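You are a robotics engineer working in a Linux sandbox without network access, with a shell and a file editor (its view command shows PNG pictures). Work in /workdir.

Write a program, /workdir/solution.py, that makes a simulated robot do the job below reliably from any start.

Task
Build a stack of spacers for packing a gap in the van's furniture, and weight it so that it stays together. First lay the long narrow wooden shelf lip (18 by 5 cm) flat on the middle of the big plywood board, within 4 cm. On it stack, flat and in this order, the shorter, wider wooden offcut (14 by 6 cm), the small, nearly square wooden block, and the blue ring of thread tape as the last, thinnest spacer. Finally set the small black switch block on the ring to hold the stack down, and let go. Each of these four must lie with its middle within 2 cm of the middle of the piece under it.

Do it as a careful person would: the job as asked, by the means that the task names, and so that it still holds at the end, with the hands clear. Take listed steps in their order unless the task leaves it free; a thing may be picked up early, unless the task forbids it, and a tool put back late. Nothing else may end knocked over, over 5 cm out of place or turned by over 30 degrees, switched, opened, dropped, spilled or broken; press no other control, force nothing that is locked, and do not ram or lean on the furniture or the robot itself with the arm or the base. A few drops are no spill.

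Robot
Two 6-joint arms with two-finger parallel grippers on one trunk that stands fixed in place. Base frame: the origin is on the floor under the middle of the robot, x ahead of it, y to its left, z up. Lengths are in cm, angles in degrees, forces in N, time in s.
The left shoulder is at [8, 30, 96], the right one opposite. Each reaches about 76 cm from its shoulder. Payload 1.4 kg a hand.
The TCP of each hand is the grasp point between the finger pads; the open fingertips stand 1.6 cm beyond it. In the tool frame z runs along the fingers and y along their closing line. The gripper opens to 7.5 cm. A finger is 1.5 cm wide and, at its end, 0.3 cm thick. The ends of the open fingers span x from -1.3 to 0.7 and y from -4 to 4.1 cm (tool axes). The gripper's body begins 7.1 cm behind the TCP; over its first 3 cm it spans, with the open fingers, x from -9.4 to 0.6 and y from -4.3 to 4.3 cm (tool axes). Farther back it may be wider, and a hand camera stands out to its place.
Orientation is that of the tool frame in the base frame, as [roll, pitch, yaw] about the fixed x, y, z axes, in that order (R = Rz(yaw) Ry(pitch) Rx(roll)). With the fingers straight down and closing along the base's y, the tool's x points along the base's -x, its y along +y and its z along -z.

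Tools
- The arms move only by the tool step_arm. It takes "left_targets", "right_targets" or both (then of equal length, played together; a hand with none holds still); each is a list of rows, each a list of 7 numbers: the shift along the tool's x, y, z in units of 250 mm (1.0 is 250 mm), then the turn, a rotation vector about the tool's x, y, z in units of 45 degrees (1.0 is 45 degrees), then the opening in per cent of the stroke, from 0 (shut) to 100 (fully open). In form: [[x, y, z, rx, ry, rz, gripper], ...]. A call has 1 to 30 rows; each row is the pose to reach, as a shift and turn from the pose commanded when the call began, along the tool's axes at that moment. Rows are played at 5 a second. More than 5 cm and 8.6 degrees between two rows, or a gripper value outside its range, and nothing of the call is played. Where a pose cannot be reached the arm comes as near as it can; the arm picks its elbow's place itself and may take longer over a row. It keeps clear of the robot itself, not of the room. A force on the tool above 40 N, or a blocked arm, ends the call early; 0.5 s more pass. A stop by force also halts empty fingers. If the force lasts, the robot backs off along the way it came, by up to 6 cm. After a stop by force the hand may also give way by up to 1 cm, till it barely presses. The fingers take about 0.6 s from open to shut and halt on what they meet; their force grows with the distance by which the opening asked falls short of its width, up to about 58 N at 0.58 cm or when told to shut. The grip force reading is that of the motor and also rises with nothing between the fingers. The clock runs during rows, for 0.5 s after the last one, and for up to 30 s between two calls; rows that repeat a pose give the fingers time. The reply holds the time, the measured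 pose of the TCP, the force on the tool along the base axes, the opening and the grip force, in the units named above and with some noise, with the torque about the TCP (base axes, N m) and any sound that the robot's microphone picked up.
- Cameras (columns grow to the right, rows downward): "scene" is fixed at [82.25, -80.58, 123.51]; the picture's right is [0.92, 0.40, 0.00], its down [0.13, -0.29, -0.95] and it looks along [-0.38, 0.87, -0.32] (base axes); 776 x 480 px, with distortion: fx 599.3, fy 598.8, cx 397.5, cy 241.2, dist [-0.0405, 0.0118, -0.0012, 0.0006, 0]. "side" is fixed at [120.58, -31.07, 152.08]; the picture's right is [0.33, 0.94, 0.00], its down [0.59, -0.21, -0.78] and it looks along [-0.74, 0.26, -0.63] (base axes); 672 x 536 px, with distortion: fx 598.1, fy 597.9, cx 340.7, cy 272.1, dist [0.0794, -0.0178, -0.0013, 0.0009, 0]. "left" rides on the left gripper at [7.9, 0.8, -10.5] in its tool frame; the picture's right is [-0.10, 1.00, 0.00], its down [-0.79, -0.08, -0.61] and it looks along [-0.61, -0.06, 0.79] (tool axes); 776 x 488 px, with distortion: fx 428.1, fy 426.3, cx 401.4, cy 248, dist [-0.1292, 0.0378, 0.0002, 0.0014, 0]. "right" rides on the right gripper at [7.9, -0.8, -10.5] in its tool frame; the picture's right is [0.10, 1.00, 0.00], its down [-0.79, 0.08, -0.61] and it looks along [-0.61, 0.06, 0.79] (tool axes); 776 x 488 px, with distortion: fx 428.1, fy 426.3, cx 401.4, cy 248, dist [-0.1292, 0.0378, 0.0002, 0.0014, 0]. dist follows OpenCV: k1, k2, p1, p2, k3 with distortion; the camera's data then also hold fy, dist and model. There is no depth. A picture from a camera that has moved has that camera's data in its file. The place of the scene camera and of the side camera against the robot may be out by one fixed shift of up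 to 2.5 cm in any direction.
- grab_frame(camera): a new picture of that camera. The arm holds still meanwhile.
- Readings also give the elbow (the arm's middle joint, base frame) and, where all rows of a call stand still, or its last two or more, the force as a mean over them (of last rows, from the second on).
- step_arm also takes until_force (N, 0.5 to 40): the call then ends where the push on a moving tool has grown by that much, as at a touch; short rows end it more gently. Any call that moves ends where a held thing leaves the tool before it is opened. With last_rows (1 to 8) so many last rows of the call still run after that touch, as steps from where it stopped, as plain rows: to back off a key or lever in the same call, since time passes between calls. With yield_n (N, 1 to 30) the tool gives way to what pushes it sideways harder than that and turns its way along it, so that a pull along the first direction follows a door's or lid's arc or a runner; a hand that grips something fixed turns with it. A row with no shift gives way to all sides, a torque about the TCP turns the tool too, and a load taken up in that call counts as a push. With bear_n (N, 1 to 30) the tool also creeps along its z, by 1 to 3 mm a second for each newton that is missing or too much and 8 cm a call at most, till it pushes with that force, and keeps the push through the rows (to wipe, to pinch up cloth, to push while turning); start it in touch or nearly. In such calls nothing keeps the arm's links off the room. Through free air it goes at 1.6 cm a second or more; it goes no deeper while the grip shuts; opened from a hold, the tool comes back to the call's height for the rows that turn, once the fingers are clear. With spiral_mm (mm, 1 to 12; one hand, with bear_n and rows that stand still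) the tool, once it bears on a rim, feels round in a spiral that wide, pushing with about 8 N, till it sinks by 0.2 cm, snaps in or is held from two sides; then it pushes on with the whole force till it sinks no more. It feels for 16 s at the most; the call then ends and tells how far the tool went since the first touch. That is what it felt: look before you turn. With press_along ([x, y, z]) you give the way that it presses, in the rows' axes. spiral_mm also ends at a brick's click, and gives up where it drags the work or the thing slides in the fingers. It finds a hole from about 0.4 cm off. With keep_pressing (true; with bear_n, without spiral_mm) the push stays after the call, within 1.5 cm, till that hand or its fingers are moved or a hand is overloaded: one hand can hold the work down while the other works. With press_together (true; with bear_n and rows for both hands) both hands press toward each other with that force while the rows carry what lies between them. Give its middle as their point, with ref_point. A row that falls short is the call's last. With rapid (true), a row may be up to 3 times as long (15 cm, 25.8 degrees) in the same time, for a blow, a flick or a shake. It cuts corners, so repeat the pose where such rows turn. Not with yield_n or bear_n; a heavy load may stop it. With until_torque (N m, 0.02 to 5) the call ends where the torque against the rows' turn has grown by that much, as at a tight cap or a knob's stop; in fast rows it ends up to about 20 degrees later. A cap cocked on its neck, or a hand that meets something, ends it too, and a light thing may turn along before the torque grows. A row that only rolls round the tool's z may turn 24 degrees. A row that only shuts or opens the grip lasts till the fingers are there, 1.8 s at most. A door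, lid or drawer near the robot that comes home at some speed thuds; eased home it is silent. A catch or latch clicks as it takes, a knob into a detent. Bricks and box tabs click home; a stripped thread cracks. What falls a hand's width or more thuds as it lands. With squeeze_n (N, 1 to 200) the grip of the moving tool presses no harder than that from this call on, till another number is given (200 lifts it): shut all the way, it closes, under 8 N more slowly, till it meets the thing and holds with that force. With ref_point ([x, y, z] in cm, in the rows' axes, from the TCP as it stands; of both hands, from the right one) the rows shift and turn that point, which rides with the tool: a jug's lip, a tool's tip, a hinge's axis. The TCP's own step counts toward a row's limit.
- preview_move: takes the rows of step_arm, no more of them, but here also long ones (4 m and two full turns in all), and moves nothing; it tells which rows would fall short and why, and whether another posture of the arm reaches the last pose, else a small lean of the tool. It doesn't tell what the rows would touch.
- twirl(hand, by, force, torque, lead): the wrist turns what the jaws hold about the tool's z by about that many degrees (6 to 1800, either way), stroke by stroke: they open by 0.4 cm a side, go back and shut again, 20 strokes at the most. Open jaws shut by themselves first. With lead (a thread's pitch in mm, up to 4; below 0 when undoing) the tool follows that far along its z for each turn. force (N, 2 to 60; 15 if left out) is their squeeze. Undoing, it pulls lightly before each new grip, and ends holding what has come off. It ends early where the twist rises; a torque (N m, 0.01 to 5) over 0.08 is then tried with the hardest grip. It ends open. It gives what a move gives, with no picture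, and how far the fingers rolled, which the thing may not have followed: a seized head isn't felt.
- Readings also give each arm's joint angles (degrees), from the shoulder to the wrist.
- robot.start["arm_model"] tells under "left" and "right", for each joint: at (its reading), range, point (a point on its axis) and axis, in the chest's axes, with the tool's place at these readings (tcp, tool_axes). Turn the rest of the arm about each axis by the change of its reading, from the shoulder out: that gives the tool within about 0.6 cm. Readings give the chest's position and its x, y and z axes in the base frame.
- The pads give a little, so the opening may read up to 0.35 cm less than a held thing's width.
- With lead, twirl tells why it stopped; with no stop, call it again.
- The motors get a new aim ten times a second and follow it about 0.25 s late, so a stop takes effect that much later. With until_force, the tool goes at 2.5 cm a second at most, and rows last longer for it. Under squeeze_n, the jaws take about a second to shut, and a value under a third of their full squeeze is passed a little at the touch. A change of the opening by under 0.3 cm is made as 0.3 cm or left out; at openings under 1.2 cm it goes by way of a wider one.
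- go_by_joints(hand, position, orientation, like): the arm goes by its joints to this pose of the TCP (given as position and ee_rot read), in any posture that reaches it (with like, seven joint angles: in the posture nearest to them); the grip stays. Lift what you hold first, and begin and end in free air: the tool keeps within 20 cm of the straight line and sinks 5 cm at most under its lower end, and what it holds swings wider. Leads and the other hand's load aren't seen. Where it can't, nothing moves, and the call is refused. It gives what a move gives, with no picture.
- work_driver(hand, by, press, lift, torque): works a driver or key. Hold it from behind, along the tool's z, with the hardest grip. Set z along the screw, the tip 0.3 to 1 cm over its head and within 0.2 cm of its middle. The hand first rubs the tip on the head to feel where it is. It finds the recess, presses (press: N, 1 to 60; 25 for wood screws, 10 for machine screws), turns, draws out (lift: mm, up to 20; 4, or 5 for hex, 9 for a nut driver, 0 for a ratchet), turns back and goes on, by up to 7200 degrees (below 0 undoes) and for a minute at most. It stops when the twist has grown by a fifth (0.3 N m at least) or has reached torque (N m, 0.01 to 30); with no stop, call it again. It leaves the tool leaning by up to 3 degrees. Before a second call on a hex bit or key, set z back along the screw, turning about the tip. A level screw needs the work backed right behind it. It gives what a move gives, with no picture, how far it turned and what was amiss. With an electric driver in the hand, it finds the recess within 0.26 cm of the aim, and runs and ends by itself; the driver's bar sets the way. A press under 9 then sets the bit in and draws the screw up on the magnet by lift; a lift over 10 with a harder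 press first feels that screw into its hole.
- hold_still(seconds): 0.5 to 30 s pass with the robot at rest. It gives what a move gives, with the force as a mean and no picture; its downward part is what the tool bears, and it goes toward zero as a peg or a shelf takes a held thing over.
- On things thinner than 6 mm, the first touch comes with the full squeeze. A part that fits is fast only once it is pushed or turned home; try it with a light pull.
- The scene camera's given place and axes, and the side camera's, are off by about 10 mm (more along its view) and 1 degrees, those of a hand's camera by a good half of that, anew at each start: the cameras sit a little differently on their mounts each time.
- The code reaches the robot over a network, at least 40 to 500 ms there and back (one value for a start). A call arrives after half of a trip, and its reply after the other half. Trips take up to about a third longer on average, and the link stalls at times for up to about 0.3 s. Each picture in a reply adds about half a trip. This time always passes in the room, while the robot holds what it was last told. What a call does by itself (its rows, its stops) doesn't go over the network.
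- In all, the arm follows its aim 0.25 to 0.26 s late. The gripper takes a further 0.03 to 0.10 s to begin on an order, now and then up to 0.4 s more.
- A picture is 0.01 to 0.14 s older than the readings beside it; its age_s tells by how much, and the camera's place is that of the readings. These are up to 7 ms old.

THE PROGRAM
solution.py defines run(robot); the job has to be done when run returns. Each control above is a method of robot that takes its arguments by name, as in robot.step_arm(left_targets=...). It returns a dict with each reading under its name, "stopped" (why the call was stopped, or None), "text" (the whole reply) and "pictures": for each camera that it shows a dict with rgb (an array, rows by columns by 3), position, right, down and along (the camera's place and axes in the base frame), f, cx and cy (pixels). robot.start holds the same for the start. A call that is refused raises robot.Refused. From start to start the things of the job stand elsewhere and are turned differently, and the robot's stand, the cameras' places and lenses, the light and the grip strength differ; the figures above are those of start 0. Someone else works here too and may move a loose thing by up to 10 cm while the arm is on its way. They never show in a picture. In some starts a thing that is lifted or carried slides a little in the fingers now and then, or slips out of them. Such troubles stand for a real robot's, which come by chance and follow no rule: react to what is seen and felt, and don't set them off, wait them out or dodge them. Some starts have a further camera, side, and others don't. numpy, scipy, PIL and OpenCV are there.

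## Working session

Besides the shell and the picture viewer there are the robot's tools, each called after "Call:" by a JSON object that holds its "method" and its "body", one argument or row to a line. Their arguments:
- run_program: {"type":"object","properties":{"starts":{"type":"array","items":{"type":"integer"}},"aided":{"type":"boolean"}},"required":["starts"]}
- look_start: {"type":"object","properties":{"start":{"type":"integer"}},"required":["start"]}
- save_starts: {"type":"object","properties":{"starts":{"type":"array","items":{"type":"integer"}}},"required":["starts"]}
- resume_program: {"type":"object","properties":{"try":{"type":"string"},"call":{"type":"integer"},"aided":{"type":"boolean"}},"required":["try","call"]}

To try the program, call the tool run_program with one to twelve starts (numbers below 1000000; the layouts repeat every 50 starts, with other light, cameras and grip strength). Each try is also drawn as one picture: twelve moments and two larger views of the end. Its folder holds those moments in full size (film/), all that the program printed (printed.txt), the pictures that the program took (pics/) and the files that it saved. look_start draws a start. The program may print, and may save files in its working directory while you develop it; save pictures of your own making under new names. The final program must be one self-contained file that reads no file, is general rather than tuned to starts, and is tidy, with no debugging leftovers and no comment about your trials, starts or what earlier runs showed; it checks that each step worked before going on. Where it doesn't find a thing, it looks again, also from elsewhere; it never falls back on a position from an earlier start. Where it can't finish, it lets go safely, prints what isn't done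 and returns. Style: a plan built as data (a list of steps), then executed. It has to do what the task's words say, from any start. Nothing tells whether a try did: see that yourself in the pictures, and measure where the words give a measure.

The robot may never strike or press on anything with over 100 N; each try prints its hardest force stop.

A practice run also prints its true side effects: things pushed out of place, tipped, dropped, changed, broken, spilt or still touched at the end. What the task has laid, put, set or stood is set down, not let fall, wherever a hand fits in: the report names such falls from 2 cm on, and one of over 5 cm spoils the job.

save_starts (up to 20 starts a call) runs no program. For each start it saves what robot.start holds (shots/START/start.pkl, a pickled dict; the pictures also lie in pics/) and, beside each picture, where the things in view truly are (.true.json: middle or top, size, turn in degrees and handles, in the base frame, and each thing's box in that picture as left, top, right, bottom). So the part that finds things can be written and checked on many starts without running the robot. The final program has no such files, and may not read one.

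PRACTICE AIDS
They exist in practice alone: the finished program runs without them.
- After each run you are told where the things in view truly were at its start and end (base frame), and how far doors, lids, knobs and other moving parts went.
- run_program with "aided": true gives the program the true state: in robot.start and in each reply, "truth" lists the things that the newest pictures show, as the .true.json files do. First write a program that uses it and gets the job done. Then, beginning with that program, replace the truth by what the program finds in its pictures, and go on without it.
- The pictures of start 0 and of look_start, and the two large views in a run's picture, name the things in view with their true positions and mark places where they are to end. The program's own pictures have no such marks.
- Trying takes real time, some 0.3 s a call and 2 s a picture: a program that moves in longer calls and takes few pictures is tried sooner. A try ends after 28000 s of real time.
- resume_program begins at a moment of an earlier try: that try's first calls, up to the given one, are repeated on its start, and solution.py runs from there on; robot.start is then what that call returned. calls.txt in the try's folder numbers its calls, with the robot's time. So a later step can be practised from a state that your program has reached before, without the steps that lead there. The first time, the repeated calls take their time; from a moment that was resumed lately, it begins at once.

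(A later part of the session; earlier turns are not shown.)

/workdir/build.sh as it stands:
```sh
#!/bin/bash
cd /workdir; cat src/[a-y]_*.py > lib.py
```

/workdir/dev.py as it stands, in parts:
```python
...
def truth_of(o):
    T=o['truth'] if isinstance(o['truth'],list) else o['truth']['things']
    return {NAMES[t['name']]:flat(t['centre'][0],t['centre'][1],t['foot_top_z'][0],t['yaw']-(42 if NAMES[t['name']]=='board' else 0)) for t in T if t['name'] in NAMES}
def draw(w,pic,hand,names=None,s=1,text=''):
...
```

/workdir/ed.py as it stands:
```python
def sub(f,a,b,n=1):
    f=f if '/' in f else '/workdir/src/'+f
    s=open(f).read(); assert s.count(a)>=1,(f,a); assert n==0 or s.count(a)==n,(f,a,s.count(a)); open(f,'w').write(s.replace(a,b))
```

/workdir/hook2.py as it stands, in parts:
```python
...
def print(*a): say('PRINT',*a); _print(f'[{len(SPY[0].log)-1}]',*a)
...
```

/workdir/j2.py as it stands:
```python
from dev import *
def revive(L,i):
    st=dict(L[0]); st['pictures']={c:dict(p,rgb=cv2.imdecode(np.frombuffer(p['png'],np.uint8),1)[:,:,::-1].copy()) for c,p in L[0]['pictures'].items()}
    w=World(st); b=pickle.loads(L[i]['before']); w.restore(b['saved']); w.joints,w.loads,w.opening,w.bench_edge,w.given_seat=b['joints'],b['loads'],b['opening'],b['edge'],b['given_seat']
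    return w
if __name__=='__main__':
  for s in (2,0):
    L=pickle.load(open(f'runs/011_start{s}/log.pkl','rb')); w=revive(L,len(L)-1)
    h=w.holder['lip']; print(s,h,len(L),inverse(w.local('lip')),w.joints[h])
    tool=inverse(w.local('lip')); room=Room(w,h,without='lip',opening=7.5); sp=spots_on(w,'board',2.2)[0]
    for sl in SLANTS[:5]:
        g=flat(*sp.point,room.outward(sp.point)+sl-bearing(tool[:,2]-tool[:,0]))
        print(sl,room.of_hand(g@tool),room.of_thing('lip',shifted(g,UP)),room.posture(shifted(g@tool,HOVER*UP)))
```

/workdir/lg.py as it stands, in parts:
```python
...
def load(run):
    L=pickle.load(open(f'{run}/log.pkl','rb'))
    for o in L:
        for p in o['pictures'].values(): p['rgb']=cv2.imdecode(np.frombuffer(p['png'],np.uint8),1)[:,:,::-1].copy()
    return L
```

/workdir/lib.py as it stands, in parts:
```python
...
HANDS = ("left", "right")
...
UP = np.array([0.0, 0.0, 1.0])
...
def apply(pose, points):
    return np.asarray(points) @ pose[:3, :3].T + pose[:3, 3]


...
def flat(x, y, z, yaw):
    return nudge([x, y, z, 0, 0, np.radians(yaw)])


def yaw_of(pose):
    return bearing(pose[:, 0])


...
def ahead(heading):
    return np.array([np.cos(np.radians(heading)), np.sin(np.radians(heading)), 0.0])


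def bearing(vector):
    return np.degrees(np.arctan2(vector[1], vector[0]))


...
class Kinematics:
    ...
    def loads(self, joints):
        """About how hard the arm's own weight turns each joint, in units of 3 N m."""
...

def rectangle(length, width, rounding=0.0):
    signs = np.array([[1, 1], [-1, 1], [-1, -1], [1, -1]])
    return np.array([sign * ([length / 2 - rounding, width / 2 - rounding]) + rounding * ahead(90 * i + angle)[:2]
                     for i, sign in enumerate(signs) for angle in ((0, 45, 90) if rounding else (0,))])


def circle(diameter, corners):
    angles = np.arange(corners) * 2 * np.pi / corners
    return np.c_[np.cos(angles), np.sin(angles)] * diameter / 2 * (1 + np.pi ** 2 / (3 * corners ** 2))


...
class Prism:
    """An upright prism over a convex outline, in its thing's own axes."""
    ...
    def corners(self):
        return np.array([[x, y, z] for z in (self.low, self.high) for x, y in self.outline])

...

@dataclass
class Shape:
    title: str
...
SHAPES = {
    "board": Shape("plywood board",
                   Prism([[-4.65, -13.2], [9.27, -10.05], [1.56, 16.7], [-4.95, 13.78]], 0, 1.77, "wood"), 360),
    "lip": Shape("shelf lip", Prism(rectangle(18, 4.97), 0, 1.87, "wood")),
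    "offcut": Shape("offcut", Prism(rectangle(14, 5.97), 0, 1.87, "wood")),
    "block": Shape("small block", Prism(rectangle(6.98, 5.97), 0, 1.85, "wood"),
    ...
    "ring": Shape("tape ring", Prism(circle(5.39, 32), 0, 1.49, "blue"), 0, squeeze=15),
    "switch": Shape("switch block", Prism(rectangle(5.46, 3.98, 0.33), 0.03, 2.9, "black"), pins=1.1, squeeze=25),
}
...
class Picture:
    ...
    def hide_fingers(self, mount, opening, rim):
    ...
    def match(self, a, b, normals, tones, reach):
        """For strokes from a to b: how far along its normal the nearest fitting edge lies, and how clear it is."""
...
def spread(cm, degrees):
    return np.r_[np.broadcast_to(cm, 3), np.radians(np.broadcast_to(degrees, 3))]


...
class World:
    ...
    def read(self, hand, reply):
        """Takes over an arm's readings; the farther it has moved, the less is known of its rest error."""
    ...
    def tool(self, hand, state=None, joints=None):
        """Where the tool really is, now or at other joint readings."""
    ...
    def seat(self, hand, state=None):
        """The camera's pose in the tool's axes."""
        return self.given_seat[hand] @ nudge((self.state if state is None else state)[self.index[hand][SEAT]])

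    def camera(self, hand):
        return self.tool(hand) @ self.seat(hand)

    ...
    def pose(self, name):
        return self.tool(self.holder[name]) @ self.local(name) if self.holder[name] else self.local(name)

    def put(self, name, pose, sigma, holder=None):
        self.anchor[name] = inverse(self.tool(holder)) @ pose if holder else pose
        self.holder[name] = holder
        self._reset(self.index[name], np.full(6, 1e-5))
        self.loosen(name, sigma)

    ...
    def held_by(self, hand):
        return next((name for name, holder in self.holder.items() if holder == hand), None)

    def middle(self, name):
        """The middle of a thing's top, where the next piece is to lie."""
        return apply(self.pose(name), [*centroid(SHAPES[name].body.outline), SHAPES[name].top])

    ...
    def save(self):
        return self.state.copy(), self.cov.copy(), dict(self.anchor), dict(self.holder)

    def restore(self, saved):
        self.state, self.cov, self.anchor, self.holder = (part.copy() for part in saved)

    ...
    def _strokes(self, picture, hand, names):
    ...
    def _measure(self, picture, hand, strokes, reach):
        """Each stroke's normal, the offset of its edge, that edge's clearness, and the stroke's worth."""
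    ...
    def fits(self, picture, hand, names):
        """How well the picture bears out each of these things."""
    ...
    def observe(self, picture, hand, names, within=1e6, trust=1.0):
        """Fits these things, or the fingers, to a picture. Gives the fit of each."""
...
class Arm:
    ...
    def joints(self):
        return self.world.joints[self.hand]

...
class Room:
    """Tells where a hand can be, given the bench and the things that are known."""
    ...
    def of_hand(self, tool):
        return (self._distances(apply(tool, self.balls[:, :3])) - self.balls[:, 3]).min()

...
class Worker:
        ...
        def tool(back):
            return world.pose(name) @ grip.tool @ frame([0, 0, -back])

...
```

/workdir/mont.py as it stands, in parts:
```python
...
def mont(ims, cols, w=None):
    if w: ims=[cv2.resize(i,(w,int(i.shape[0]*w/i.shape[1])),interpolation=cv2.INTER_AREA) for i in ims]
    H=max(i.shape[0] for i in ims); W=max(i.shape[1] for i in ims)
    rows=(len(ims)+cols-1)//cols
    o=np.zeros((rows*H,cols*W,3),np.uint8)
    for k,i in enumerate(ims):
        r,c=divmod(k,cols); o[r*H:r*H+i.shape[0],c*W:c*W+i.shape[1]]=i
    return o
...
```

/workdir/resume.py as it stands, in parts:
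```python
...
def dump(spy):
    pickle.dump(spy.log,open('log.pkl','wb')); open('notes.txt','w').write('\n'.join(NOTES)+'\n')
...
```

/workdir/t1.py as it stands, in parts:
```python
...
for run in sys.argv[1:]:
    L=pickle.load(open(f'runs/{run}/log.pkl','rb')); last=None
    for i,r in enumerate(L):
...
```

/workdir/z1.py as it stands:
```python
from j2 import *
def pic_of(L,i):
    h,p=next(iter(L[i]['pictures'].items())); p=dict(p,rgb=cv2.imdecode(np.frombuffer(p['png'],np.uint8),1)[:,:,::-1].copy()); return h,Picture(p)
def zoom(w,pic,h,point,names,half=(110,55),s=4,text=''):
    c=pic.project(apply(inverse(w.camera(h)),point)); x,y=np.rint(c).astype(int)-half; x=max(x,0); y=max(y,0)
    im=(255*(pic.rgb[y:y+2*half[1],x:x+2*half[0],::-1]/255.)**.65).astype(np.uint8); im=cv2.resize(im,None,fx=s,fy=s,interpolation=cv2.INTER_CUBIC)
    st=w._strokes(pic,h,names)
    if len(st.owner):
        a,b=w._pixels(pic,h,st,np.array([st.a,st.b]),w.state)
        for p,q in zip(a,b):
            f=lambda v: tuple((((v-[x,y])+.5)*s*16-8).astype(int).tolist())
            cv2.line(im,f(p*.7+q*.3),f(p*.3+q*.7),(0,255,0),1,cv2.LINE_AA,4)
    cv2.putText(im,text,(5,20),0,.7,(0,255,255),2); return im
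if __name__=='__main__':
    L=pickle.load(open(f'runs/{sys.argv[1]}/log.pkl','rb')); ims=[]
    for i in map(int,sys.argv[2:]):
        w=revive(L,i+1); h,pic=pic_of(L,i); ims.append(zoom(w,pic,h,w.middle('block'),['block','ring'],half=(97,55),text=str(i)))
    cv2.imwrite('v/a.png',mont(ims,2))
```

```bash
cd /workdir; cat > nt.py <<'E'
import sys,re
run,a,b=sys.argv[1],int(sys.argv[2]),int(sys.argv[3]); skip=sys.argv[4] if len(sys.argv)>4 else 'felt'
last=None
for l in open(f'runs/{run}/notes.txt'):
    p=l.split()
    if not p or not p[0].isdigit() or not a<=int(p[0])<=b or re.search(skip,l): continue
    t=' '.join(p[2:]).replace('[ ','[')
    if t.startswith('look'): t='look '+p[3]+' '+t.split('|')[1].strip()
    if t.startswith('ring est'):
        key=re.findall(r'true [^a-z]*',t)
        if key==last: continue
        last=key
    print(p[0],t[:140])
E
python3 nt.py 020_start3 159 222; echo; python3 nt.py 020_start1 152 190
```

```text
159 look l rin=25/25 blo=27/31 N27/31
159 ring est [0.05 0.89] 18 true [0.2 0.9] 18
159 GRIP switch left at [48.21 11.96 89.98] yaw 90 hd -0 tilt 55 short 0.7 edge 42.0
162 look l swi=15/19 N16/19
165 look l swi=15/23 N15/23
168 look l swi=24/27 N24/27
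170 gripped switch 5.45 of 5.46
173 look l swi=15/17
177 look l swi=14/17 S16/17 rin=26/27 blo=6/7 N7/7
177 ring est [0.08 0.89] 18 true [0.2 0.9] 18 switch est [-0.04 -0.75] true [-0.2 -0.6] 0
177 seen switch [-0.02 -0.16 2.96] lean 0.1 true [59.5 -2.2] 102.9 tilt 0
180 look l swi=16/17 rin=33/34 blo=24/27 N23/27
180 ring est [0.06 0.94] 17 true [0.1 0.9] 18 switch est [-0.06 -0.62] true [-0.2 -0.5] 0
180 seen switch [-0.03 -0.03 1.53] lean 0.1 true [59.5 -2.1] 101.4 tilt 0
182 look l swi=16/17 rin=24/25 blo=28/34 N27/32
182 ring est [-0.01 0.76] 0 true [0.1 0.8] 0 switch est [0.12 -0.73] true [0. -0.6] 1
182 seen switch [0.11 -0.11 0.03] lean 1.4 true [59.7 -2.2] 99.9 tilt 1
182 RELEASE switch left
186 look l swi=13/21 N15/21 T20/22 rin=20/20 blo=21/22
186 GRIP switch right at [59.43 -2.15 99.78] yaw 59 hd 62 tilt 56 short 0.7 edge 42.0
192 look r swi=10/16 N8/16 T15/16
194 look r swi=18/20
197 look r swi=22/24
199 gripped switch 3.94 of 3.98
202 look r swi=8/13 S8/13
202 ring est [0.04 0.74] 0 true [0.1 1. ] 17 switch est [-2.17 -4.24] true [-2.1 -4. ] 1
206 look r swi=12/13 rin=25/27 blo=10/11 N11/12
206 ring est [0.06 0.92] 17 true [0.1 1. ] 17 switch est [-0.06 -0.61] true [0. -0.5] 1
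206 seen switch [-0.05 -0.11 2.37] lean 0.9 true [59.7 -2.1] 102.2 tilt 1
208 look r swi=11/13 S11/13 rin=19/19 blo=24/26 N24/26
208 ring est [0.02 0.9 ] 17 true [0.1 1. ] 17 switch est [-0.05 -0.51] true [0.1 -0.4] 1
208 seen switch [-0.04 -0. 1.26] lean 0.4 true [59.8 -2. ] 101.1 tilt 1
210 look r swi=11/13 S11/13 rin=20/21 blo=33/36 N34/36
210 ring est [-0.01 0.73] 1 true [0.1 0.8] 1 switch est [0.11 -0.4 ] true [0.2 -0.3] 1
210 seen switch [0.11 0.09 0.1 ] lean 1.1 true [59.9 -1.9] 99.9 tilt 1
215 look r swi=10/13 S10/13 rin=20/21 blo=36/36
215 ring est [0.02 0.76] 2 true [0.1 0.8] 1 switch est [0.12 -0.38] true [0.3 -0.3] 1
215 seen switch [0.12 0.11 0.11] lean 1.1 true [60. -1.9] 99.9 tilt 1
215 RELEASE switch right
219 look r swi=14/18 N14/18 T15/18 rin=12/13 blo=19/21 lip=4/7 N4/7
219 ring est [0. 0.75] 2 true [0.1 0.8] 0 switch est [0.26 -0.35] true [0.2 -0.3] 0
222 END board [60.62 -1.9 89.97] lean 0.0
222 END lip [59.55 -1.92 91.78] lean 0.1
222 END offcut [59.5 -1.85 93.67] lean 0.0
222 END ring [59.62 -0.89 98.41] lean 1.6
222 END switch [59.89 -1.97 99.92] lean 0.0
222 END block [59.63 -1.62 95.58] lean 0.0

152 look r rin=16/17 blo=32/33
152 ring est [0.02 0.9 ] 18 true [0.1 0.9] 18
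152 GRIP switch left at [47.93 11.92 89.99] yaw 90 hd 0 tilt 55 short 0.7 edge 42.0
157 look l swi=13/20 N16/20
160 look l swi=15/24 N15/24
163 look l swi=26/30 N26/30
165 gripped switch 5.46 of 5.46
168 look l swi=17/19
172 look l swi=17/19 S19/20 rin=19/20 blo=4/4
172 ring est [0.11 1. ] 17 true [0.1 0.9] 18 switch est [-0. -0.74] true [0.2 -0.9] 0
172 seen switch [0.01 -0.18 3. ] lean 0.1 true [60. -2.4] 102.9 tilt 0
175 look l swi=14/20 S18/19 rin=36/38 blo=17/18
175 ring est [0.03 1.03] 18 true [0.1 0.9] 18 switch est [0.23 -0.82] true [0.2 -0.8] 0
175 seen switch [0.29 -0.28 1.06] lean 1.7 true [60. -2.3] 100.9 tilt 0
177 look l swi=17/18 rin=32/32 blo=13/14
177 ring est [0.05 1. ] 18 true [0.1 0.9] 18 switch est [-0.07 -0.55] true [-0.1 -0.6] 1
177 seen switch [0.01 -0.02 1.67] lean 3.2 true [59.7 -2.1] 101.4 tilt 1
180 look l swi=18/19 rin=35/36 blo=16/17
180 ring est [0.04 0.99] 18 true [0.1 0.9] 18 switch est [-0.04 -0.42] true [-0.1 -0.4] 4
180 seen switch [0.02 0.11 1.52] lean 2.1 true [59.7 -1.9] 101.1 tilt 4
180 PRINT Trouble: the left arm can't reach there
185 look l swi=16/18 S18/19
185 ring est [0.05 0.99] 18 true [0.1 0.9] 18
185 seen switch [0.03 0.03 2.27] lean 0.1 true [48.7 0.3] 91.9 tilt 6
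187 look l swi=16/18
187 seen switch [-0.01 0.03 0.68] lean 0.3 true [48.7 0.3] 90.2 tilt 6
189 look l swi=17/18
189 seen switch [0.01 0. 0.42] lean 0.4 true [48.7 0.2] 90.0 tilt 6
```

```bash
cd /workdir; cat > z3.py <<'E'
from z1 import *
ims=[]
for run,ii in (('020_start3',(162,165,168,186,192,197)),('020_start1',(160,172,185)),('020_start6',(236,238,321))):
    L=pickle.load(open(f'runs/{run}/log.pkl','rb'))
    for i in ii:
        w=revive(L,i+1); h,pic=pic_of(L,i); im=zoom(w,pic,h,apply(w.pose('switch'),[0,0,1.9]),['switch'],half=(125,85),s=2,text='')[::-1,::-1].copy()
        cv2.putText(im,f'{run[-1]}:{i}',(5,20),0,.7,(0,255,255),2); ims.append(cv2.resize(im,(500,340)))
cv2.imwrite('v/a.png',mont(ims,3))
E
OMP_NUM_THREADS=1 python3 z3.py
```

```text
(no output)
```

View /workdir/v/a.png

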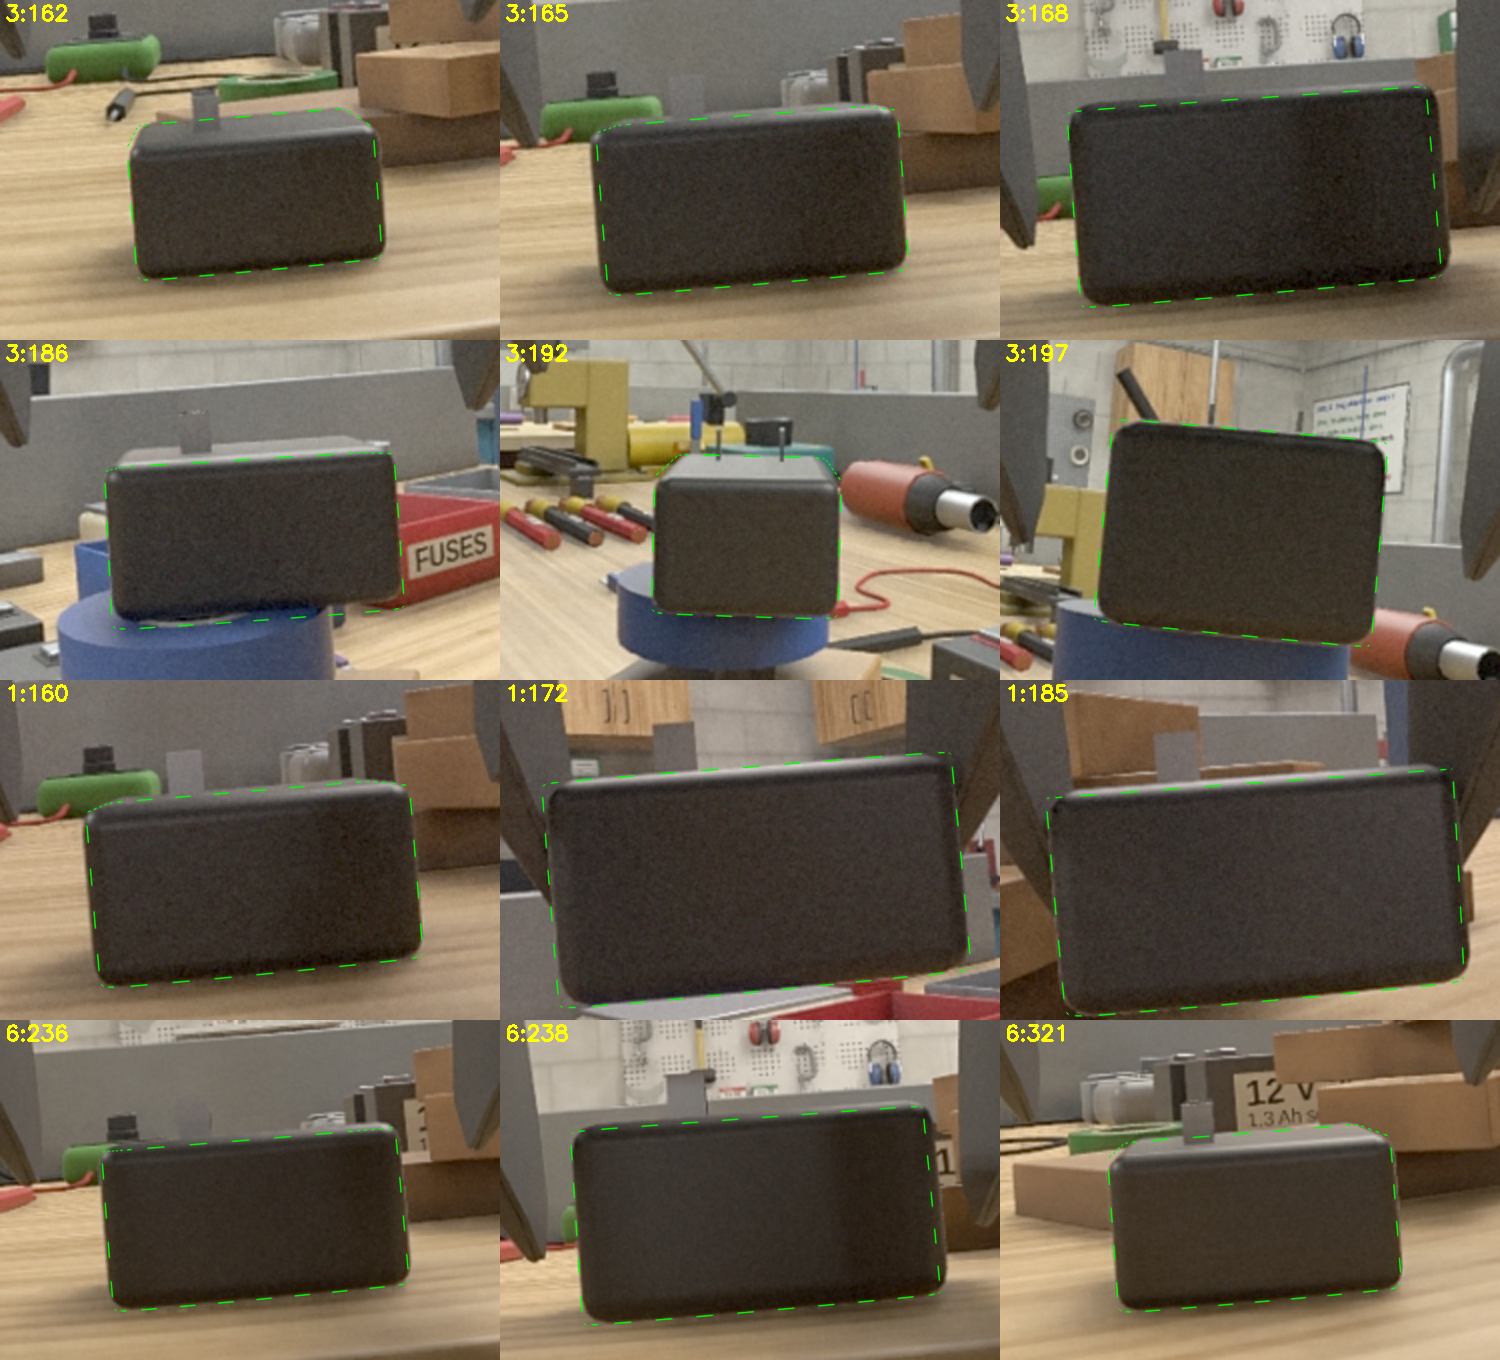

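```bash
cd /workdir; python3 - <<'E'
from ed import sub
s=open('src/b_shapes.py').read()
a=s.index('def rectangle'); b=s.index('def circle')
s=s[:a]+'''def rectangle(length, width):
    return np.array([[1, 1], [-1, 1], [-1, -1], [1, -1]]) * [length / 2, width / 2]


'''+s[b:]
s=s.replace('''@dataclass
class Shape:''','''class RoundedBox(Prism):
    """A dark, glossy box with rounded edges."""

    def __init__(self, length, width, height, radius, tone):
        super().__init__(rectangle(length, width), 0, height, tone)
        self.radius = radius
        self.core = Prism(rectangle(length - 2 * radius, width - 2 * radius), radius, height - radius, tone)

    def hides(self, points, eye, rim):
        return self.core.hides(points, eye, rim + 0.6 * self.radius)

    def edges(self, eye):
        found = []
        for a, b, _, tone in self.core.edges(eye):
            out = np.cross(b - a, eye - a)
            out *= np.sign(out @ (a - self.high / 2 * UP)) * self.radius / np.linalg.norm(out)
            found.append((a + out, b + out, -out, tone))
        # Seen at a low angle the top shines, and its near rim shows better than its far one.
        if 0.08 < (eye[2] - self.high) / np.linalg.norm(eye[:2]) < 0.4:
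            rim = self.core.corners()[4:]
            for a, b, normal in zip(rim, np.roll(rim, -1, axis=0), self.normals):
                if normal @ eye > 0.6 * np.linalg.norm(eye):
                    out = self.radius * (CREASE[0] * normal + CREASE[1] * UP)
                    found.append((a + out, b + out, -UP, self.tone))
        return found


CREASE = [0.6, 0.8]
@dataclass
class Shape:''')
s=s.replace('Prism(rectangle(5.46, 3.98, 0.33), 0.03, 2.9, "black")','RoundedBox(5.5, 4.0, 3.0, 0.3, "black")')
open('src/b_shapes.py','w').write(s)
E
./build.sh; cat dev.py | head -30
cat > sw1.py <<'E'
from z1 import *
import lib,glob
D=[]
for run in sorted(glob.glob('runs/020*')):
    L=pickle.load(open(run+'/log.pkl','rb')); n=0
    for i,r in enumerate(L[:-1]):
        if r['call']!='grab_frame': continue
        T={t['name']:t for t in (r['truth'] if isinstance(r['truth'],list) else r['truth']['things'])}
        t=T.get('switch block'); b=pickle.loads(r['before'])['saved']
        if not t or 'switch' not in b[2] or b[3]['switch']: continue
        w=revive(L,i+1); h=next(iter(r['pictures'])); d=np.linalg.norm(w.camera(h)[:3,3]-t['centre'])
        if d<27 and n<14 and 'switch' in w.anchor and not w.holder['switch'] and np.linalg.norm(w.pose('switch')[:2,3]-t['centre'][:2])<1:
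            pic=pic_of(L,i)[1]; pic.hide_fingers(w.seat(h),w.opening[h],6)
            if w.fits(pic,h,['switch'])['switch'].due>12: pic.maps=pic.maps.astype(np.float16); D.append((run[5:],i,w,h,pic,t)); n+=1
pickle.dump(D,open('/tmp/sw.pkl','wb')); print(len(D))
E
OMP_NUM_THREADS=1 python3 sw1.py
cat > sw2.py <<'E'
from dev import *
import lib
D=pickle.load(open('/tmp/sw.pkl','rb'))
def ev(l,wd,hh,r,cr,show=False):
    lib.SHAPES['switch'].body=RoundedBox(l,wd,hh,r,'black'); lib.CREASE[:]=cr; sh=[]; er=[]; by={}
    for run,i,w,h,pic,t in D:
        sv=w.save(); p=w.pose('switch'); w.put('switch',flat(*t['centre'][:2],round(t['foot_top_z'][0]-90,0) and w.middle('block')[2]+1.49 or 90,yaw_of(p)),spread([.3,.3,.02],[.1,.1,3]))
        f=w.observe(pic,h,['switch'])['switch']; sh.append(f.share); e=w.pose('switch')[:2,3]-t['centre'][:2]; v=ahead(bearing(w.pose('switch')[:3,3]-w.camera(h)[:3,3]))[:2]; er.append(e@v)
        st=w._strokes(pic,h,['switch']); n,o,c,wo=w._measure(pic,h,st,2.5); m=(st.a+st.b)/2
        kind=np.where(abs(st.a-st.b)[:,2]>.01,'vert',np.where(m[:,2]<1,'bot',np.where(abs(st.inward[:,2]+1)<1e-9,'crease','top')))
        for k,oo,cc,ww in zip(kind,o,c,wo):
            if ww>0: by.setdefault(k,[]).append((oo,cc))
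        if show: print(run,i,f'{f.met:.0f}/{f.due:.0f}',e)
        w.restore(sv)
    print((l,wd,hh,r,cr),f'share {np.mean(sh):.3f} min {np.min(sh):.2f} depth {np.mean(er):.2f}±{np.std(er):.2f}',{str(k):(round(float(np.median([a for a,b in v if b>.4])),2),round(float(np.mean([b for a,b in v])),2)) for k,v in by.items()})
for a in eval(sys.argv[1]): ev(*a)
E
OMP_NUM_THREADS=1 python3 sw2.py "[(5.5,4,3,r,[.6,.8]) for r in (.2,.3,.4)]"
```

```text
from lib import *
import pickle,glob,sys,time
from lg import load
from mont import mont
np.set_printoptions(precision=2,suppress=True,linewidth=220)
NAMES={'plywood offcut':'board','shelf lip':'lip','bamboo offcut':'offcut','mounting block':'block','thread tape':'ring','switch block':'switch'}
def truth_of(o):
    T=o['truth'] if isinstance(o['truth'],list) else o['truth']['things']
    return {NAMES[t['name']]:flat(t['centre'][0],t['centre'][1],t['foot_top_z'][0],t['yaw']-(42 if NAMES[t['name']]=='board' else 0)) for t in T if t['name'] in NAMES}
def draw(w,pic,hand,names=None,s=1,text=''):
    im=cv2.resize(pic.rgb[:,:,::-1].astype(np.uint8),None,fx=s,fy=s,interpolation=cv2.INTER_CUBIC)
    names=names or list(w.anchor)+['fingers']
    st=w._strokes(pic,hand,names)
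    if len(st.owner):
        a,b=w._pixels(pic,hand,st,np.array([st.a,st.b]),w.state); n,off,cl,wo=w._measure(pic,hand,st,2.5)
        for p,q,o,c,k in zip(a,b,off,cl,wo):
            if k>0: cv2.line(im,tuple((((p*.75+q*.25)+.5)*s*16-8).astype(int).tolist()),tuple((((p*.25+q*.75)+.5)*s*16-8).astype(int).tolist()),(0,255,0) if abs(o)<1.5 and c>.3 else (0,0,255),1,cv2.LINE_AA,4)
    cs=cv2.findContours(cv2.resize(pic.hidden,None,fx=s,fy=s),cv2.RETR_EXTERNAL,cv2.CHAIN_APPROX_SIMPLE)[0]; cv2.drawContours(im,cs,-1,(120,60,0),1)
    cv2.putText(im,text,(5,20),0,.6,(0,255,255),2)
    return im
import json
def layout(s):
    T={}
    for f in sorted(glob.glob(f'/workdir/shots/{s}/pics/*.true.json')): T.update(truth_of({'truth':json.load(open(f))}))
    return T
def start_of(s): return pickle.load(open(f'/workdir/shots/{s}/start.pkl','rb'))
91
(5.5, 4, 3, 0.2, [0.6, 0.8]) share 0.863 min 0.52 depth 0.04±0.14 {'vert': (0.08, 0.94), 'top': (0.48, 0.81), 'bot': (-0.02, 0.97), 'crease': (-0.29, 0.88)}
(5.5, 4, 3, 0.3, [0.6, 0.8]) share 0.890 min 0.56 depth 0.00±0.13 {'vert': (0.09, 0.98), 'top': (0.32, 0.86), 'bot': (-0.02, 0.98), 'crease': (-0.11, 0.9)}
(5.5, 4, 3, 0.4, [0.6, 0.8]) share 0.896 min 0.56 depth -0.04±0.12 {'vert': (0.04, 0.98), 'top': (0.07, 0.88), 'bot': (-0.06, 0.98), 'crease': (-0.02, 0.88)}
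```

```bash
cd /workdir; OMP_NUM_THREADS=1 python3 sw2.py "[(5.5,4,3,r,c) for r in (.35,) for c in ([.45,.89],[.6,.8],[.75,.66])]+[(5.5,4,2.97,.35,[.6,.8]),(5.47,3.97,2.97,.35,[.6,.8])]" & OMP_NUM_THREADS=1 python3 sw2.py "[(5.5,4,3,.35,[.6,.8],True)]" | awk '{split($3,a,"/"); if (a[1]/a[2]<0.76) print}' | head -30; wait
```

```text
020_start5 180 13/21 [ 0.   -0.25]
020_start5 183 18/24 [ 0.   -0.29]
020_start5 186 15/26 [-0.02 -0.23]
020_start5 189 12/19 [ 0.02 -0.23]
020_start5 216 16/26 [ 0.03 -0.32]
020_start5 219 16/23 [-0.04 -0.29]
020_start5 221 15/27 [-0.04 -0.3 ]
020_start8 92 8/11 [-0.12  0.08]
020_start8 203 12/16 [0.07 0.11]
(5.5, 4, 3, 0.35, [0.45, 0.89]) share 0.893 min 0.56 depth -0.02±0.13 {'vert': (0.07, 0.98), 'top': (0.18, 0.87), 'bot': (-0.05, 0.98), 'crease': (-0.17, 0.88)}
(5.5, 4, 3, 0.35, [0.6, 0.8]) share 0.899 min 0.56 depth -0.02±0.12 {'vert': (0.06, 0.99), 'top': (0.18, 0.87), 'bot': (-0.02, 0.98), 'crease': (0.12, 0.91)}
(5.5, 4, 3, 0.35, [0.75, 0.66]) share 0.889 min 0.42 depth -0.02±0.12 {'vert': (0.06, 0.97), 'top': (0.22, 0.86), 'bot': (-0.05, 0.98), 'crease': (-0.59, 0.89)}
(5.5, 4, 2.97, 0.35, [0.6, 0.8]) share 0.891 min 0.61 depth -0.01±0.13 {'vert': (0.07, 0.97), 'top': (-0.03, 0.9), 'bot': (-0.07, 0.98), 'crease': (-0.04, 0.89)}
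(5.47, 3.97, 2.97, 0.35, [0.6, 0.8]) share 0.902 min 0.61 depth -0.03±0.13 {'vert': (0.0, 0.99), 'top': (-0.04, 0.9), 'bot': (-0.03, 0.98), 'crease': (-0.01, 0.88)}awk: cmd. line:1: (FILENAME=- FNR=92) fatal: division by zero attempted
```

```bash
cd /workdir; python3 - <<'E'
from ed import sub
sub('b_shapes.py','RoundedBox(5.5, 4.0, 3.0, 0.3, "black")','RoundedBox(5.48, 3.98, 2.97, 0.35, "black")')
sub('b_shapes.py','CREASE = [0.6, 0.8]\n','')
sub('b_shapes.py','(CREASE[0] * normal + CREASE[1] * UP)','(0.6 * normal + 0.8 * UP)')
E
./build.sh; python3 nt.py 020_start5 164 190; python3 nt.py 020_start5 248 256;  echo; python3 nt.py 020_start6 366 445 | head -60
```

```text
164 look r swi=19/21 rin=21/28 N21/28 T21/28 blo=15/16
164 ring est [0.19 0.77] 17 true [0.3 0.9] 18 switch est [-0.15 -0.51] true [0.1 -0.3] 0
164 seen switch [-0.06 0.07 1.3 ] lean 0.7 true [60.1 -2. ] 101.1 tilt 0
168 look r swi=16/20 S17/22 rin=18/18 blo=24/24
168 ring est [0.16 0.62] 1 true [0.2 0.8] 1 switch est [-0.11 -0.63] true [0. -0.5] 1
168 seen switch [-0.03 -0.06 0.13] lean 1.3 true [60. -2.2] 99.9 tilt 1
173 look r swi=18/20 S14/22 rin=18/19 blo=23/24
173 ring est [0.21 0.63] 2 true [0.3 0.8] 1 switch est [0.04 -0.62] true [0.2 -0.5] 1
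173 seen switch [0.13 -0.05 0.14] lean 1.2 true [60.2 -2.2] 99.9 tilt 1
176 look r swi=18/21 S14/22 rin=18/19 blo=23/25
176 ring est [0.24 0.64] 2 true [0.3 0.8] 0 switch est [0.09 -0.59] true [0.3 -0.5] 0
176 seen switch [0.17 -0.02 0.12] lean 1.2 true [60.3 -2.2] 99.9 tilt 0
176 RELEASE switch right
180 look r swi=12/21 N13/21 T20/22 rin=14/15 blo=22/23
180 ring est [0.24 0.65] 2 true [0.3 0.8] 0 switch est [0.19 -0.54] true [0.2 -0.5] 0
180 GRIP switch right at [59.96 -2.64 99.81] yaw 118 hd 28 tilt 48 short 0.7 edge 41.3
183 look r swi=16/20 N16/19 T18/20
186 look r swi=11/24 N14/24 T20/24
189 look r swi=20/25 N21/25 T22/25
248 look r swi=18/18
248 ring est [0.74 1.65] 15 true [0.9 1.8] 15
248 seen switch [0.07 0.13 0.5 ] lean 0.2 true [48.1 0.5] 90.4 tilt 4
250 look r swi=18/18
250 seen switch [0.17 0.18 0.05] lean 0.6 true [48.2 0.5] 90.0 tilt 3
250 RELEASE switch right
254 look r swi=20/23 N20/23
254 GRIP ring left at [60.59 -0.54 98.28] yaw -1 hd -27 tilt 53 short 0.7 edge 41.3

367 look l swi=22/24 N23/25
367 ring est [0.34 0.64] 19 true [0.4 0.6] 19
367 PRINT Trouble: the fingers don't get round the switch block
368 GRIP switch left at [54.53 15.78 90. ] yaw 73 hd -17 tilt 58 short 0.8 edge 47.1
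371 look l swi=17/18
374 look l swi=22/22
377 look l swi=22/22
381 look l swi=22/23
385 look l swi=22/23
390 look l swi=22/23
395 look l swi=22/23
398 look l swi=21/24 N23/25
401 look l swi=23/25
405 look l swi=23/27 N24/27
409 look l swi=25/27
414 look l swi=24/27 N23/27
416 gripped switch 5.42 of 5.46
419 look l swi=15/17 S16/17
423 look l swi=15/17 rin=22/24 N22/25 T22/24 blo=6/6
423 ring est [0.24 0.6 ] 19 true [0.4 0.6] 19 switch est [-1.15 -0.26] true [-1.1 -0.2] 2
423 seen switch [-0.86 0.28 2.95] lean 2.1 true [62.4 3.2] 102.8 tilt 2
426 look l swi=16/17 rin=25/27 blo=26/28 N26/28
426 ring est [0.34 0.72] 18 true [0.5 0.6] 18 switch est [-1.18 -0.34] true [-1.2 -0.4] 2
426 seen switch [-0.9 0.19 0.92] lean 1.5 true [62.3 3. ] 100.8 tilt 2
429 look l swi=16/17 rin=18/20 blo=25/29 N24/29
429 ring est [0.46 0.77] 18 true [0.7 0.7] 18 switch est [-1.13 -0.34] true [-1.2 -0.4] 1
429 seen switch [-0.85 0.19 0.93] lean 1.4 true [62.3 3. ] 100.8 tilt 1
432 look l swi=16/17 rin=17/19 blo=29/33 N29/33
432 ring est [0.5 0.86] 16 true [0.7 0.8] 17 switch est [-1.06 -0.27] true [-1.1 -0.3] 1
432 seen switch [-0.78 0.27 0.53] lean 1.4 true [62.4 3.1] 100.5 tilt 1
435 look l swi=16/17 rin=17/19 N24/25 T17/19 blo=29/33 N31/34
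435 ring est [0.52 0.94] 15 true [0.8 0.9] 16 switch est [-1.1 -0.17] true [-1.1 -0.2] 1
435 seen switch [-0.83 0.37 0.52] lean 1.2 true [62.4 3.2] 100.4 tilt 1
```

```bash
cd /workdir; cat > j5.py <<'E'
from j2 import *
L=pickle.load(open(f'runs/{sys.argv[1]}/log.pkl','rb')); h=sys.argv[2]
for i in range(int(sys.argv[3]),int(sys.argv[4])):
    if L[i]['call']=='step_arm':
        b=pickle.loads(L[i+1]['before']); w=revive(L,i+1); ld=w.held_by(h)
        print(i,len(L[i]['args'][h+'_targets']) if h+'_targets' in L[i]['args'] else '-','q',w.joints[h],'lag',b['arms'][h]['aim']-w.joints[h],'F',L[i][h+'_ft_force'],'op',L[i][h+'_opening'],f"room {Room(w,h).of_hand(w.tool(h)):.2f}",w.tool(h)[:3,3])
E
python3 j5.py 020_start6 left 420 436; python3 -c "
from j2 import *
L=pickle.load(open('runs/020_start6/log.pkl','rb')); w=revive(L,5); print(w.kinematics['left'].range.T)"; python3 j5.py 020_start6 left 336 367 | cut -c1-200 | head -14
```

```text
420 7 q [ 16.58  -8.37 121.77  -2.71  89.94  -0.85] lag [-0.11  3.43 -7.98  7.23 -0.09  0.4 ] F [0.1, -1.0, -2.3] op 5.42 room 13.18 [ 48.34  17.59 104.27]
421 16 q [26.22 33.26 65.66 15.96 91.14 -0.53] lag [ -0.34   6.36 -11.22   8.57  -0.61   0.71] F [-9.2, 4.4, -3.9] op 5.42 room 3.58 [ 61.61   3.35 104.86]
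422 2 q [26.17 33.28 65.73 15.87 91.09 -0.56] lag [ -0.52   6.47 -11.28   8.65  -0.96   0.78] F [-5.1, 2.6, -2.1] op 5.42 room 3.55 [ 61.64   3.39 104.82]
424 3 q [26.02 33.35 69.61 12.63 90.44 -0.55] lag [ -0.4    5.83 -10.56   7.95  -0.49   0.76] F [-4.1, 2.9, -1.5] op 5.42 room 2.08 [ 61.6    3.43 102.84]
425 3 q [25.99 33.38 69.86 12.24 90.33 -0.65] lag [ -0.42   5.88 -10.84   8.36  -0.41   0.88] F [-6.4, 2.3, -3.3] op 5.42 room 2.00 [ 61.64   3.42 102.74]
427 3 q [26.   33.54 69.87 12.08 90.54 -0.6 ] lag [ -0.58   5.63 -10.45   8.32  -0.77   0.8 ] F [-4.4, 1.2, -1.8] op 5.42 room 1.89 [ 61.7    3.3  102.71]
428 3 q [25.88 33.61 69.27 12.71 90.21 -0.61] lag [-0.51  5.61 -9.87  7.7  -0.53  0.83] F [-7.7, 2.4, -2.4] op 5.42 room 2.15 [ 61.72   3.35 102.88]
430 3 q [25.89 33.65 69.61 12.33 90.21 -0.56] lag [ -0.64   5.57 -10.24   8.06  -0.65   0.79] F [-5.3, 2.1, -3.0] op 5.42 room 1.80 [ 61.68   3.26 102.66]
431 3 q [25.79 33.67 70.05 11.86 90.21 -0.99] lag [ -0.58   5.59 -10.7    8.53  -0.67   0.54] F [-5.6, 1.3, -2.1] op 5.42 room 1.70 [ 61.75   3.4  102.46]
433 3 q [25.73 33.68 69.33 12.47 90.23 -0.89] lag [-0.61  5.57 -9.99  7.94 -0.79  0.94] F [-4.5, 3.0, -2.0] op 5.42 room 1.94 [ 61.78   3.38 102.78]
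434 3 q [25.7  33.65 69.97 12.07 89.96 -0.73] lag [ -0.58   5.63 -10.65   8.33  -0.55   0.84] F [-3.0, 2.1, -2.5] op 5.42 room 1.64 [ 61.7    3.38 102.45]
[[-148.  -88.    2.  -88.    2. -118.]
 [ 173.  118.  175.   88.  178.  118.]]
336 3 q [ 16.7    8.81 126.21 -17.53  90.05  -0.59] lag [-0.03  1.41 -5.37  8.01 -0.07  0.27] F [-7.0, 1.9, -0.4] op 7.49 room 0.96 [51.13 16.8  93.04]
337 3 q [ 16.88   8.11 126.55 -17.28  90.04  -1.06] lag [-0.07  0.7  -5.77  7.8   0.13  0.19] F [1.6, 1.0, -0.2] op 7.49 room 0.92 [50.9  16.75 93.26]
339 3 q [ 16.68   8.26 126.08 -16.96  90.09  -0.88] lag [-0.02  1.82 -5.27  7.5   0.07  0.44] F [-4.0, 0.7, -2.6] op 7.49 room 0.92 [51.13 16.88 93.34]
340 3 q [ 16.87   8.69 126.2  -17.61  90.39  -0.93] lag [-0.11  1.47 -5.43  8.18 -0.23  0.01] F [-4.4, 1.5, -0.7] op 7.49 room 0.98 [51.2  16.79 93.14]
341 3 q [ 16.79   8.38 126.39 -17.59  89.95  -1.1 ] lag [-0.12  0.51 -5.67  8.18 -0.09  0.18] F [0.9, 0.4, -2.6] op 7.49 room 0.96 [51.09 16.77 93.24]
342 3 q [ 16.77   8.54 125.99 -17.45  89.99  -0.92] lag [-0.1   1.62 -5.3   8.05  0.09  0.48] F [-3.3, 0.7, 0.6] op 7.49 room 0.98 [51.23 16.73 93.35]
344 5 q [ 16.69  16.07 120.57 -19.35  90.31  -0.92] lag [-0.1   1.32 -4.51  7.34 -0.24  0.48] F [-4.9, 0.3, 0.4] op 7.49 room 0.53 [53.98 16.02 91.77]
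345 3 q [ 16.74  15.96 120.57 -19.75  90.34  -0.83] lag [-0.15  0.26 -4.6   7.8  -0.43  0.4 ] F [1.2, -0.5, -1.6] op 7.49 room 0.76 [54.07 15.95 91.98]
347 3 q [ 16.84  15.78 120.9  -19.49  90.41  -0.71] lag [-0.25  0.35 -4.82  7.37 -0.5   0.45] F [1.0, 0.6, -2.2] op 7.49 room 0.56 [53.83 15.92 91.79]
348 3 q [ 16.76  15.74 120.94 -19.79  90.34  -0.74] lag [-0.14  0.39 -4.89  7.69 -0.28  0.47] F [1.1, 0.0, -2.4] op 7.49 room 0.68 [53.9  15.95 91.9 ]
350 3 q [ 16.58  15.64 121.1  -19.96  89.56  -1.18] lag [-0.17  0.36 -4.88  7.77 -0.29 -0.03] F [0.7, -0.6, -2.0] op 7.49 room 0.68 [53.86 15.94 91.9 ]
351 3 q [ 16.47  15.62 121.2  -19.94  89.31  -1.41] lag [-0.07  0.38 -5.01  7.79 -0.04  0.2 ] F [-0.3, 0.2, -2.8] op 7.49 room 0.62 [53.81 15.99 91.85]
352 3 q [ 16.51  15.62 121.13 -19.36  89.7   -1.19] lag [-0.11  0.38 -4.95  7.23 -0.14  0.44] F [-1.0, 0.5, -2.2] op 7.49 room 0.48 [53.72 16.09 91.71]
354 3 q [ 16.54  15.73 121.17 -20.03  89.49  -1.47] lag [-0.14  1.5  -4.94  7.77 -0.32  0.17] F [-3.0, 1.7, 0.8] op 7.49 room 0.58 [53.84 15.98 91.82]
```

```bash
cd /workdir; python3 - <<'E'
import cv2,numpy as np,glob
f=sorted(glob.glob('runs/020_start6/film/*')); print(f)
E
```

```text
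['runs/020_start6/film/00_0s.png', 'runs/020_start6/film/01_36s.png', 'runs/020_start6/film/02_75s.png', 'runs/020_start6/film/03_117s.png', 'runs/020_start6/film/04_164s.png', 'runs/020_start6/film/05_205s.png', 'runs/020_start6/film/06_272s.png', 'runs/020_start6/film/07_343s.png', 'runs/020_start6/film/08_427s.png', 'runs/020_start6/film/09_561s.png', 'runs/020_start6/film/10_692s.png', 'runs/020_start6/film/11_842s.png']
```

```bash
cd /workdir; cat > j6.py <<'E'
from j2 import *
import re
for run in sorted(sum((glob.glob(f'runs/{a}*') for a in sys.argv[1:]),[])):
    L=pickle.load(open(f'{run}/log.pkl','rb')); big={h:0 for h in HANDS}; seen=set()
    for i in range(1,len(L)-1):
        if L[i]['call']!='step_arm': continue
        h='left' if 'left_targets' in L[i]['args'] else 'right'; b=pickle.loads(L[i+1]['before']); lag=b['arms'][h]['aim']-b['joints'][h]
        odd=[l for l in L[i]['text'].split('\n') if not re.match(r'(time|left|right|chest)',l)]
        if odd and str(odd)[:40] not in seen: print(run,i,h,str(odd)[:300]); seen.add(str(odd)[:40])
        if abs(lag).max()>big[h]+1 and abs(lag).max()>2.4: print(run,i,h,'q',b['joints'][h],'lag',lag); big[h]=abs(lag).max()
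E
python3 j6.py 020_ | cut -c1-330 | head -40
```

```text
runs/020_start1 41 left q [ 24.35  50.65  41.31  58.39  71.84 -26.82] lag [ 0.19 -2.25  1.52 -2.42 -0.69  0.31]
runs/020_start4 118 right ['stopped in row 2 (right hand): the held thing left the tool; the commanded pose is now the measured one']
runs/020_start4 145 right ['stopped in row 6 (right hand): the held thing left the tool; the commanded pose is now the measured one']
runs/020_start4 274 left q [30.01 43.91 40.58 38.64 87.82  1.32] lag [-0.01 -1.48  2.43 -0.64 -0.16 -0.15]
runs/020_start4 351 right q [27.92 39.8  47.02 38.87 90.59  1.07] lag [-0.4   1.78 -2.58  1.26  0.    0.09]
runs/020_start5 192 right q [27.4 54.3 21.  58.1 89.7  2. ] lag [ 0.09 -1.18  3.13 -2.06 -0.22 -0.23]
runs/020_start6 320 left q [ 16.85   6.23 121.34  -6.97  90.64   0.03] lag [-0.21  1.28 -4.88  7.31 -0.21  0.24]
runs/020_start6 333 left q [ 16.83   8.71 126.57 -18.    90.26  -0.95] lag [ 0.04  1.49 -5.63  8.41 -0.04  0.16]
runs/020_start6 421 left q [26.22 33.26 65.66 15.96 91.14 -0.53] lag [ -0.34   6.36 -11.22   8.57  -0.61   0.71]
runs/020_start7 21 left q [ 5.8  59.93 23.77 53.88 92.32 -0.52] lag [ 0.25  2.71 -4.11  2.52  0.34  0.04]
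runs/020_start7 220 right q [24.92 54.96 24.66 46.38 85.93 -2.46] lag [-0.07 -2.04  2.84 -2.1  -0.01  0.27]
runs/020_start8 154 right q [23.57 45.91 44.8  33.85 93.15  1.69] lag [ 0.21 -1.78  2.66 -1.98  0.09 -0.19]
```

```bash
cd /workdir; python3 j5.py 020_start6 left 310 322 | cut -c1-200; python3 - <<'E'
import pickle,numpy as np
np.set_printoptions(precision=3,suppress=True,linewidth=200)
L=pickle.load(open('/workdir/runs/020_start6/log.pkl','rb'))
for i in (318,319,320): print(i,L[i]['stopped'],np.array(L[i]['args']['left_targets'])[[0,-1]], L[i]['left_position'],L[i]['left_ee_rot'], L[i]['time'])
print(L[319]['text'])
E
```

```text
310 5 q [ 16.91  17.5  111.41  -4.51  90.67  -0.22] lag [-0.09  1.76  0.43  2.06 -0.2   0.02] F [-3.9, 0.9, 3.1] op 5.42 room 1.04 [54.1  15.91 92.41]
312 2 q [ 16.77  16.99 111.01  -2.9   90.65   0.04] lag [-0.13 -0.85 -0.15  0.61 -0.22  0.23] F [1.0, -1.0, -2.1] op 5.42 room 1.27 [53.87 16.04 92.66]
314 5 q [ 16.78  17.5  110.78  -3.27  90.65   0.11] lag [-0.14  1.72  0.09  0.98 -0.22  0.16] F [-3.1, 0.6, 3.0] op 5.42 room 0.98 [54.03 15.92 92.37]
316 5 q [ 16.84  17.94 110.61  -3.95  90.63   0.02] lag [-0.2   1.77  0.25  1.66 -0.2   0.25] F [-3.6, 1.2, 3.4] op 5.42 room 1.04 [54.3  15.8  92.42]
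318 3 q [ 16.85  17.92 110.43  -4.16  90.64   0.03] lag [-0.21  1.79  0.43  1.87 -0.21  0.24] F [-0.8, 0.2, 0.8] op 6.04 room 0.25 [54.46 15.78 92.67]
319 3 q [ 16.87  17.91 110.5   -4.21  90.65   0.04] lag [-0.23  1.8   0.36  1.92 -0.23  0.23] F [-1.0, 0.6, -0.2] op 7.49 room 0.96 [54.44 15.77 92.64]
320 9 q [ 16.85   6.23 121.34  -6.97  90.64   0.03] lag [-0.21  1.28 -4.88  7.31 -0.21  0.24] F [6.7, -2.3, -0.2] op 7.49 room 1.00 [50.58 16.94 95.16]
318 None [[ 0.     0.     0.     0.     0.     0.    80.267]
 [ 0.     0.     0.     0.     0.     0.    80.267]] [54.35, 15.55, 93.48] [179.4, 55.8, 163.2] 598.4
319 None [[  0.   0.   0.   0.   0.   0. 100.]
 [  0.   0.   0.   0.   0.   0. 100.]] [54.33, 15.54, 93.46] [179.4, 55.8, 163.2] 599.9
320 None [[ -0.094   0.     -0.068   0.     -0.089  -0.001 100.   ]
 [ -0.086   0.001  -0.224   0.     -0.088  -0.001 100.   ]] [50.45, 16.73, 96.05] [179.4, 59.4, 163.2] 602.4
time: 599.9
left_position: [54.33, 15.54, 93.46]
left_ee_rot: [179.4, 55.8, 163.2]
left_ft_force: [-1.0, 0.6, -0.2]
left_mean force: [-1.4, 0.42, -0.06]
left_wrist_torque: [0.0, -0.03, -0.04]
left_opening: 7.49
left_grip_force: 0.0
left_joint angles: [16.8, 17.9, 0.0, 110.5, -4.1, 90.6, 0.0]
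left_elbow: [15.69, 27.08, 121.11]
right_position: [37.21, -36.55, 105.16]
right_ee_rot: [-179.9, 16.7, 178.7]
right_ft_force: [0.3, -0.3, -0.1]
right_mean force: [-0.39, 0.32, -0.27]
right_wrist_torque: [0.03, -0.01, -0.01]
right_opening: 7.49
right_grip_force: 0.0
right_joint angles: [-12.0, 6.6, 0.0, 80.5, 76.4, 87.0, -10.3]
right_elbow: [10.89, -31.01, 122.2]
left joints allow a turn about the tool's z of: [120.0, -120.0]
chest position: [-0.0, 0.0, 96.01]
chest axes: [[1.0, 0.0, 0.0], [0.0, 1.0, 0.0], [0.0, 0.0, 1.0]]
```

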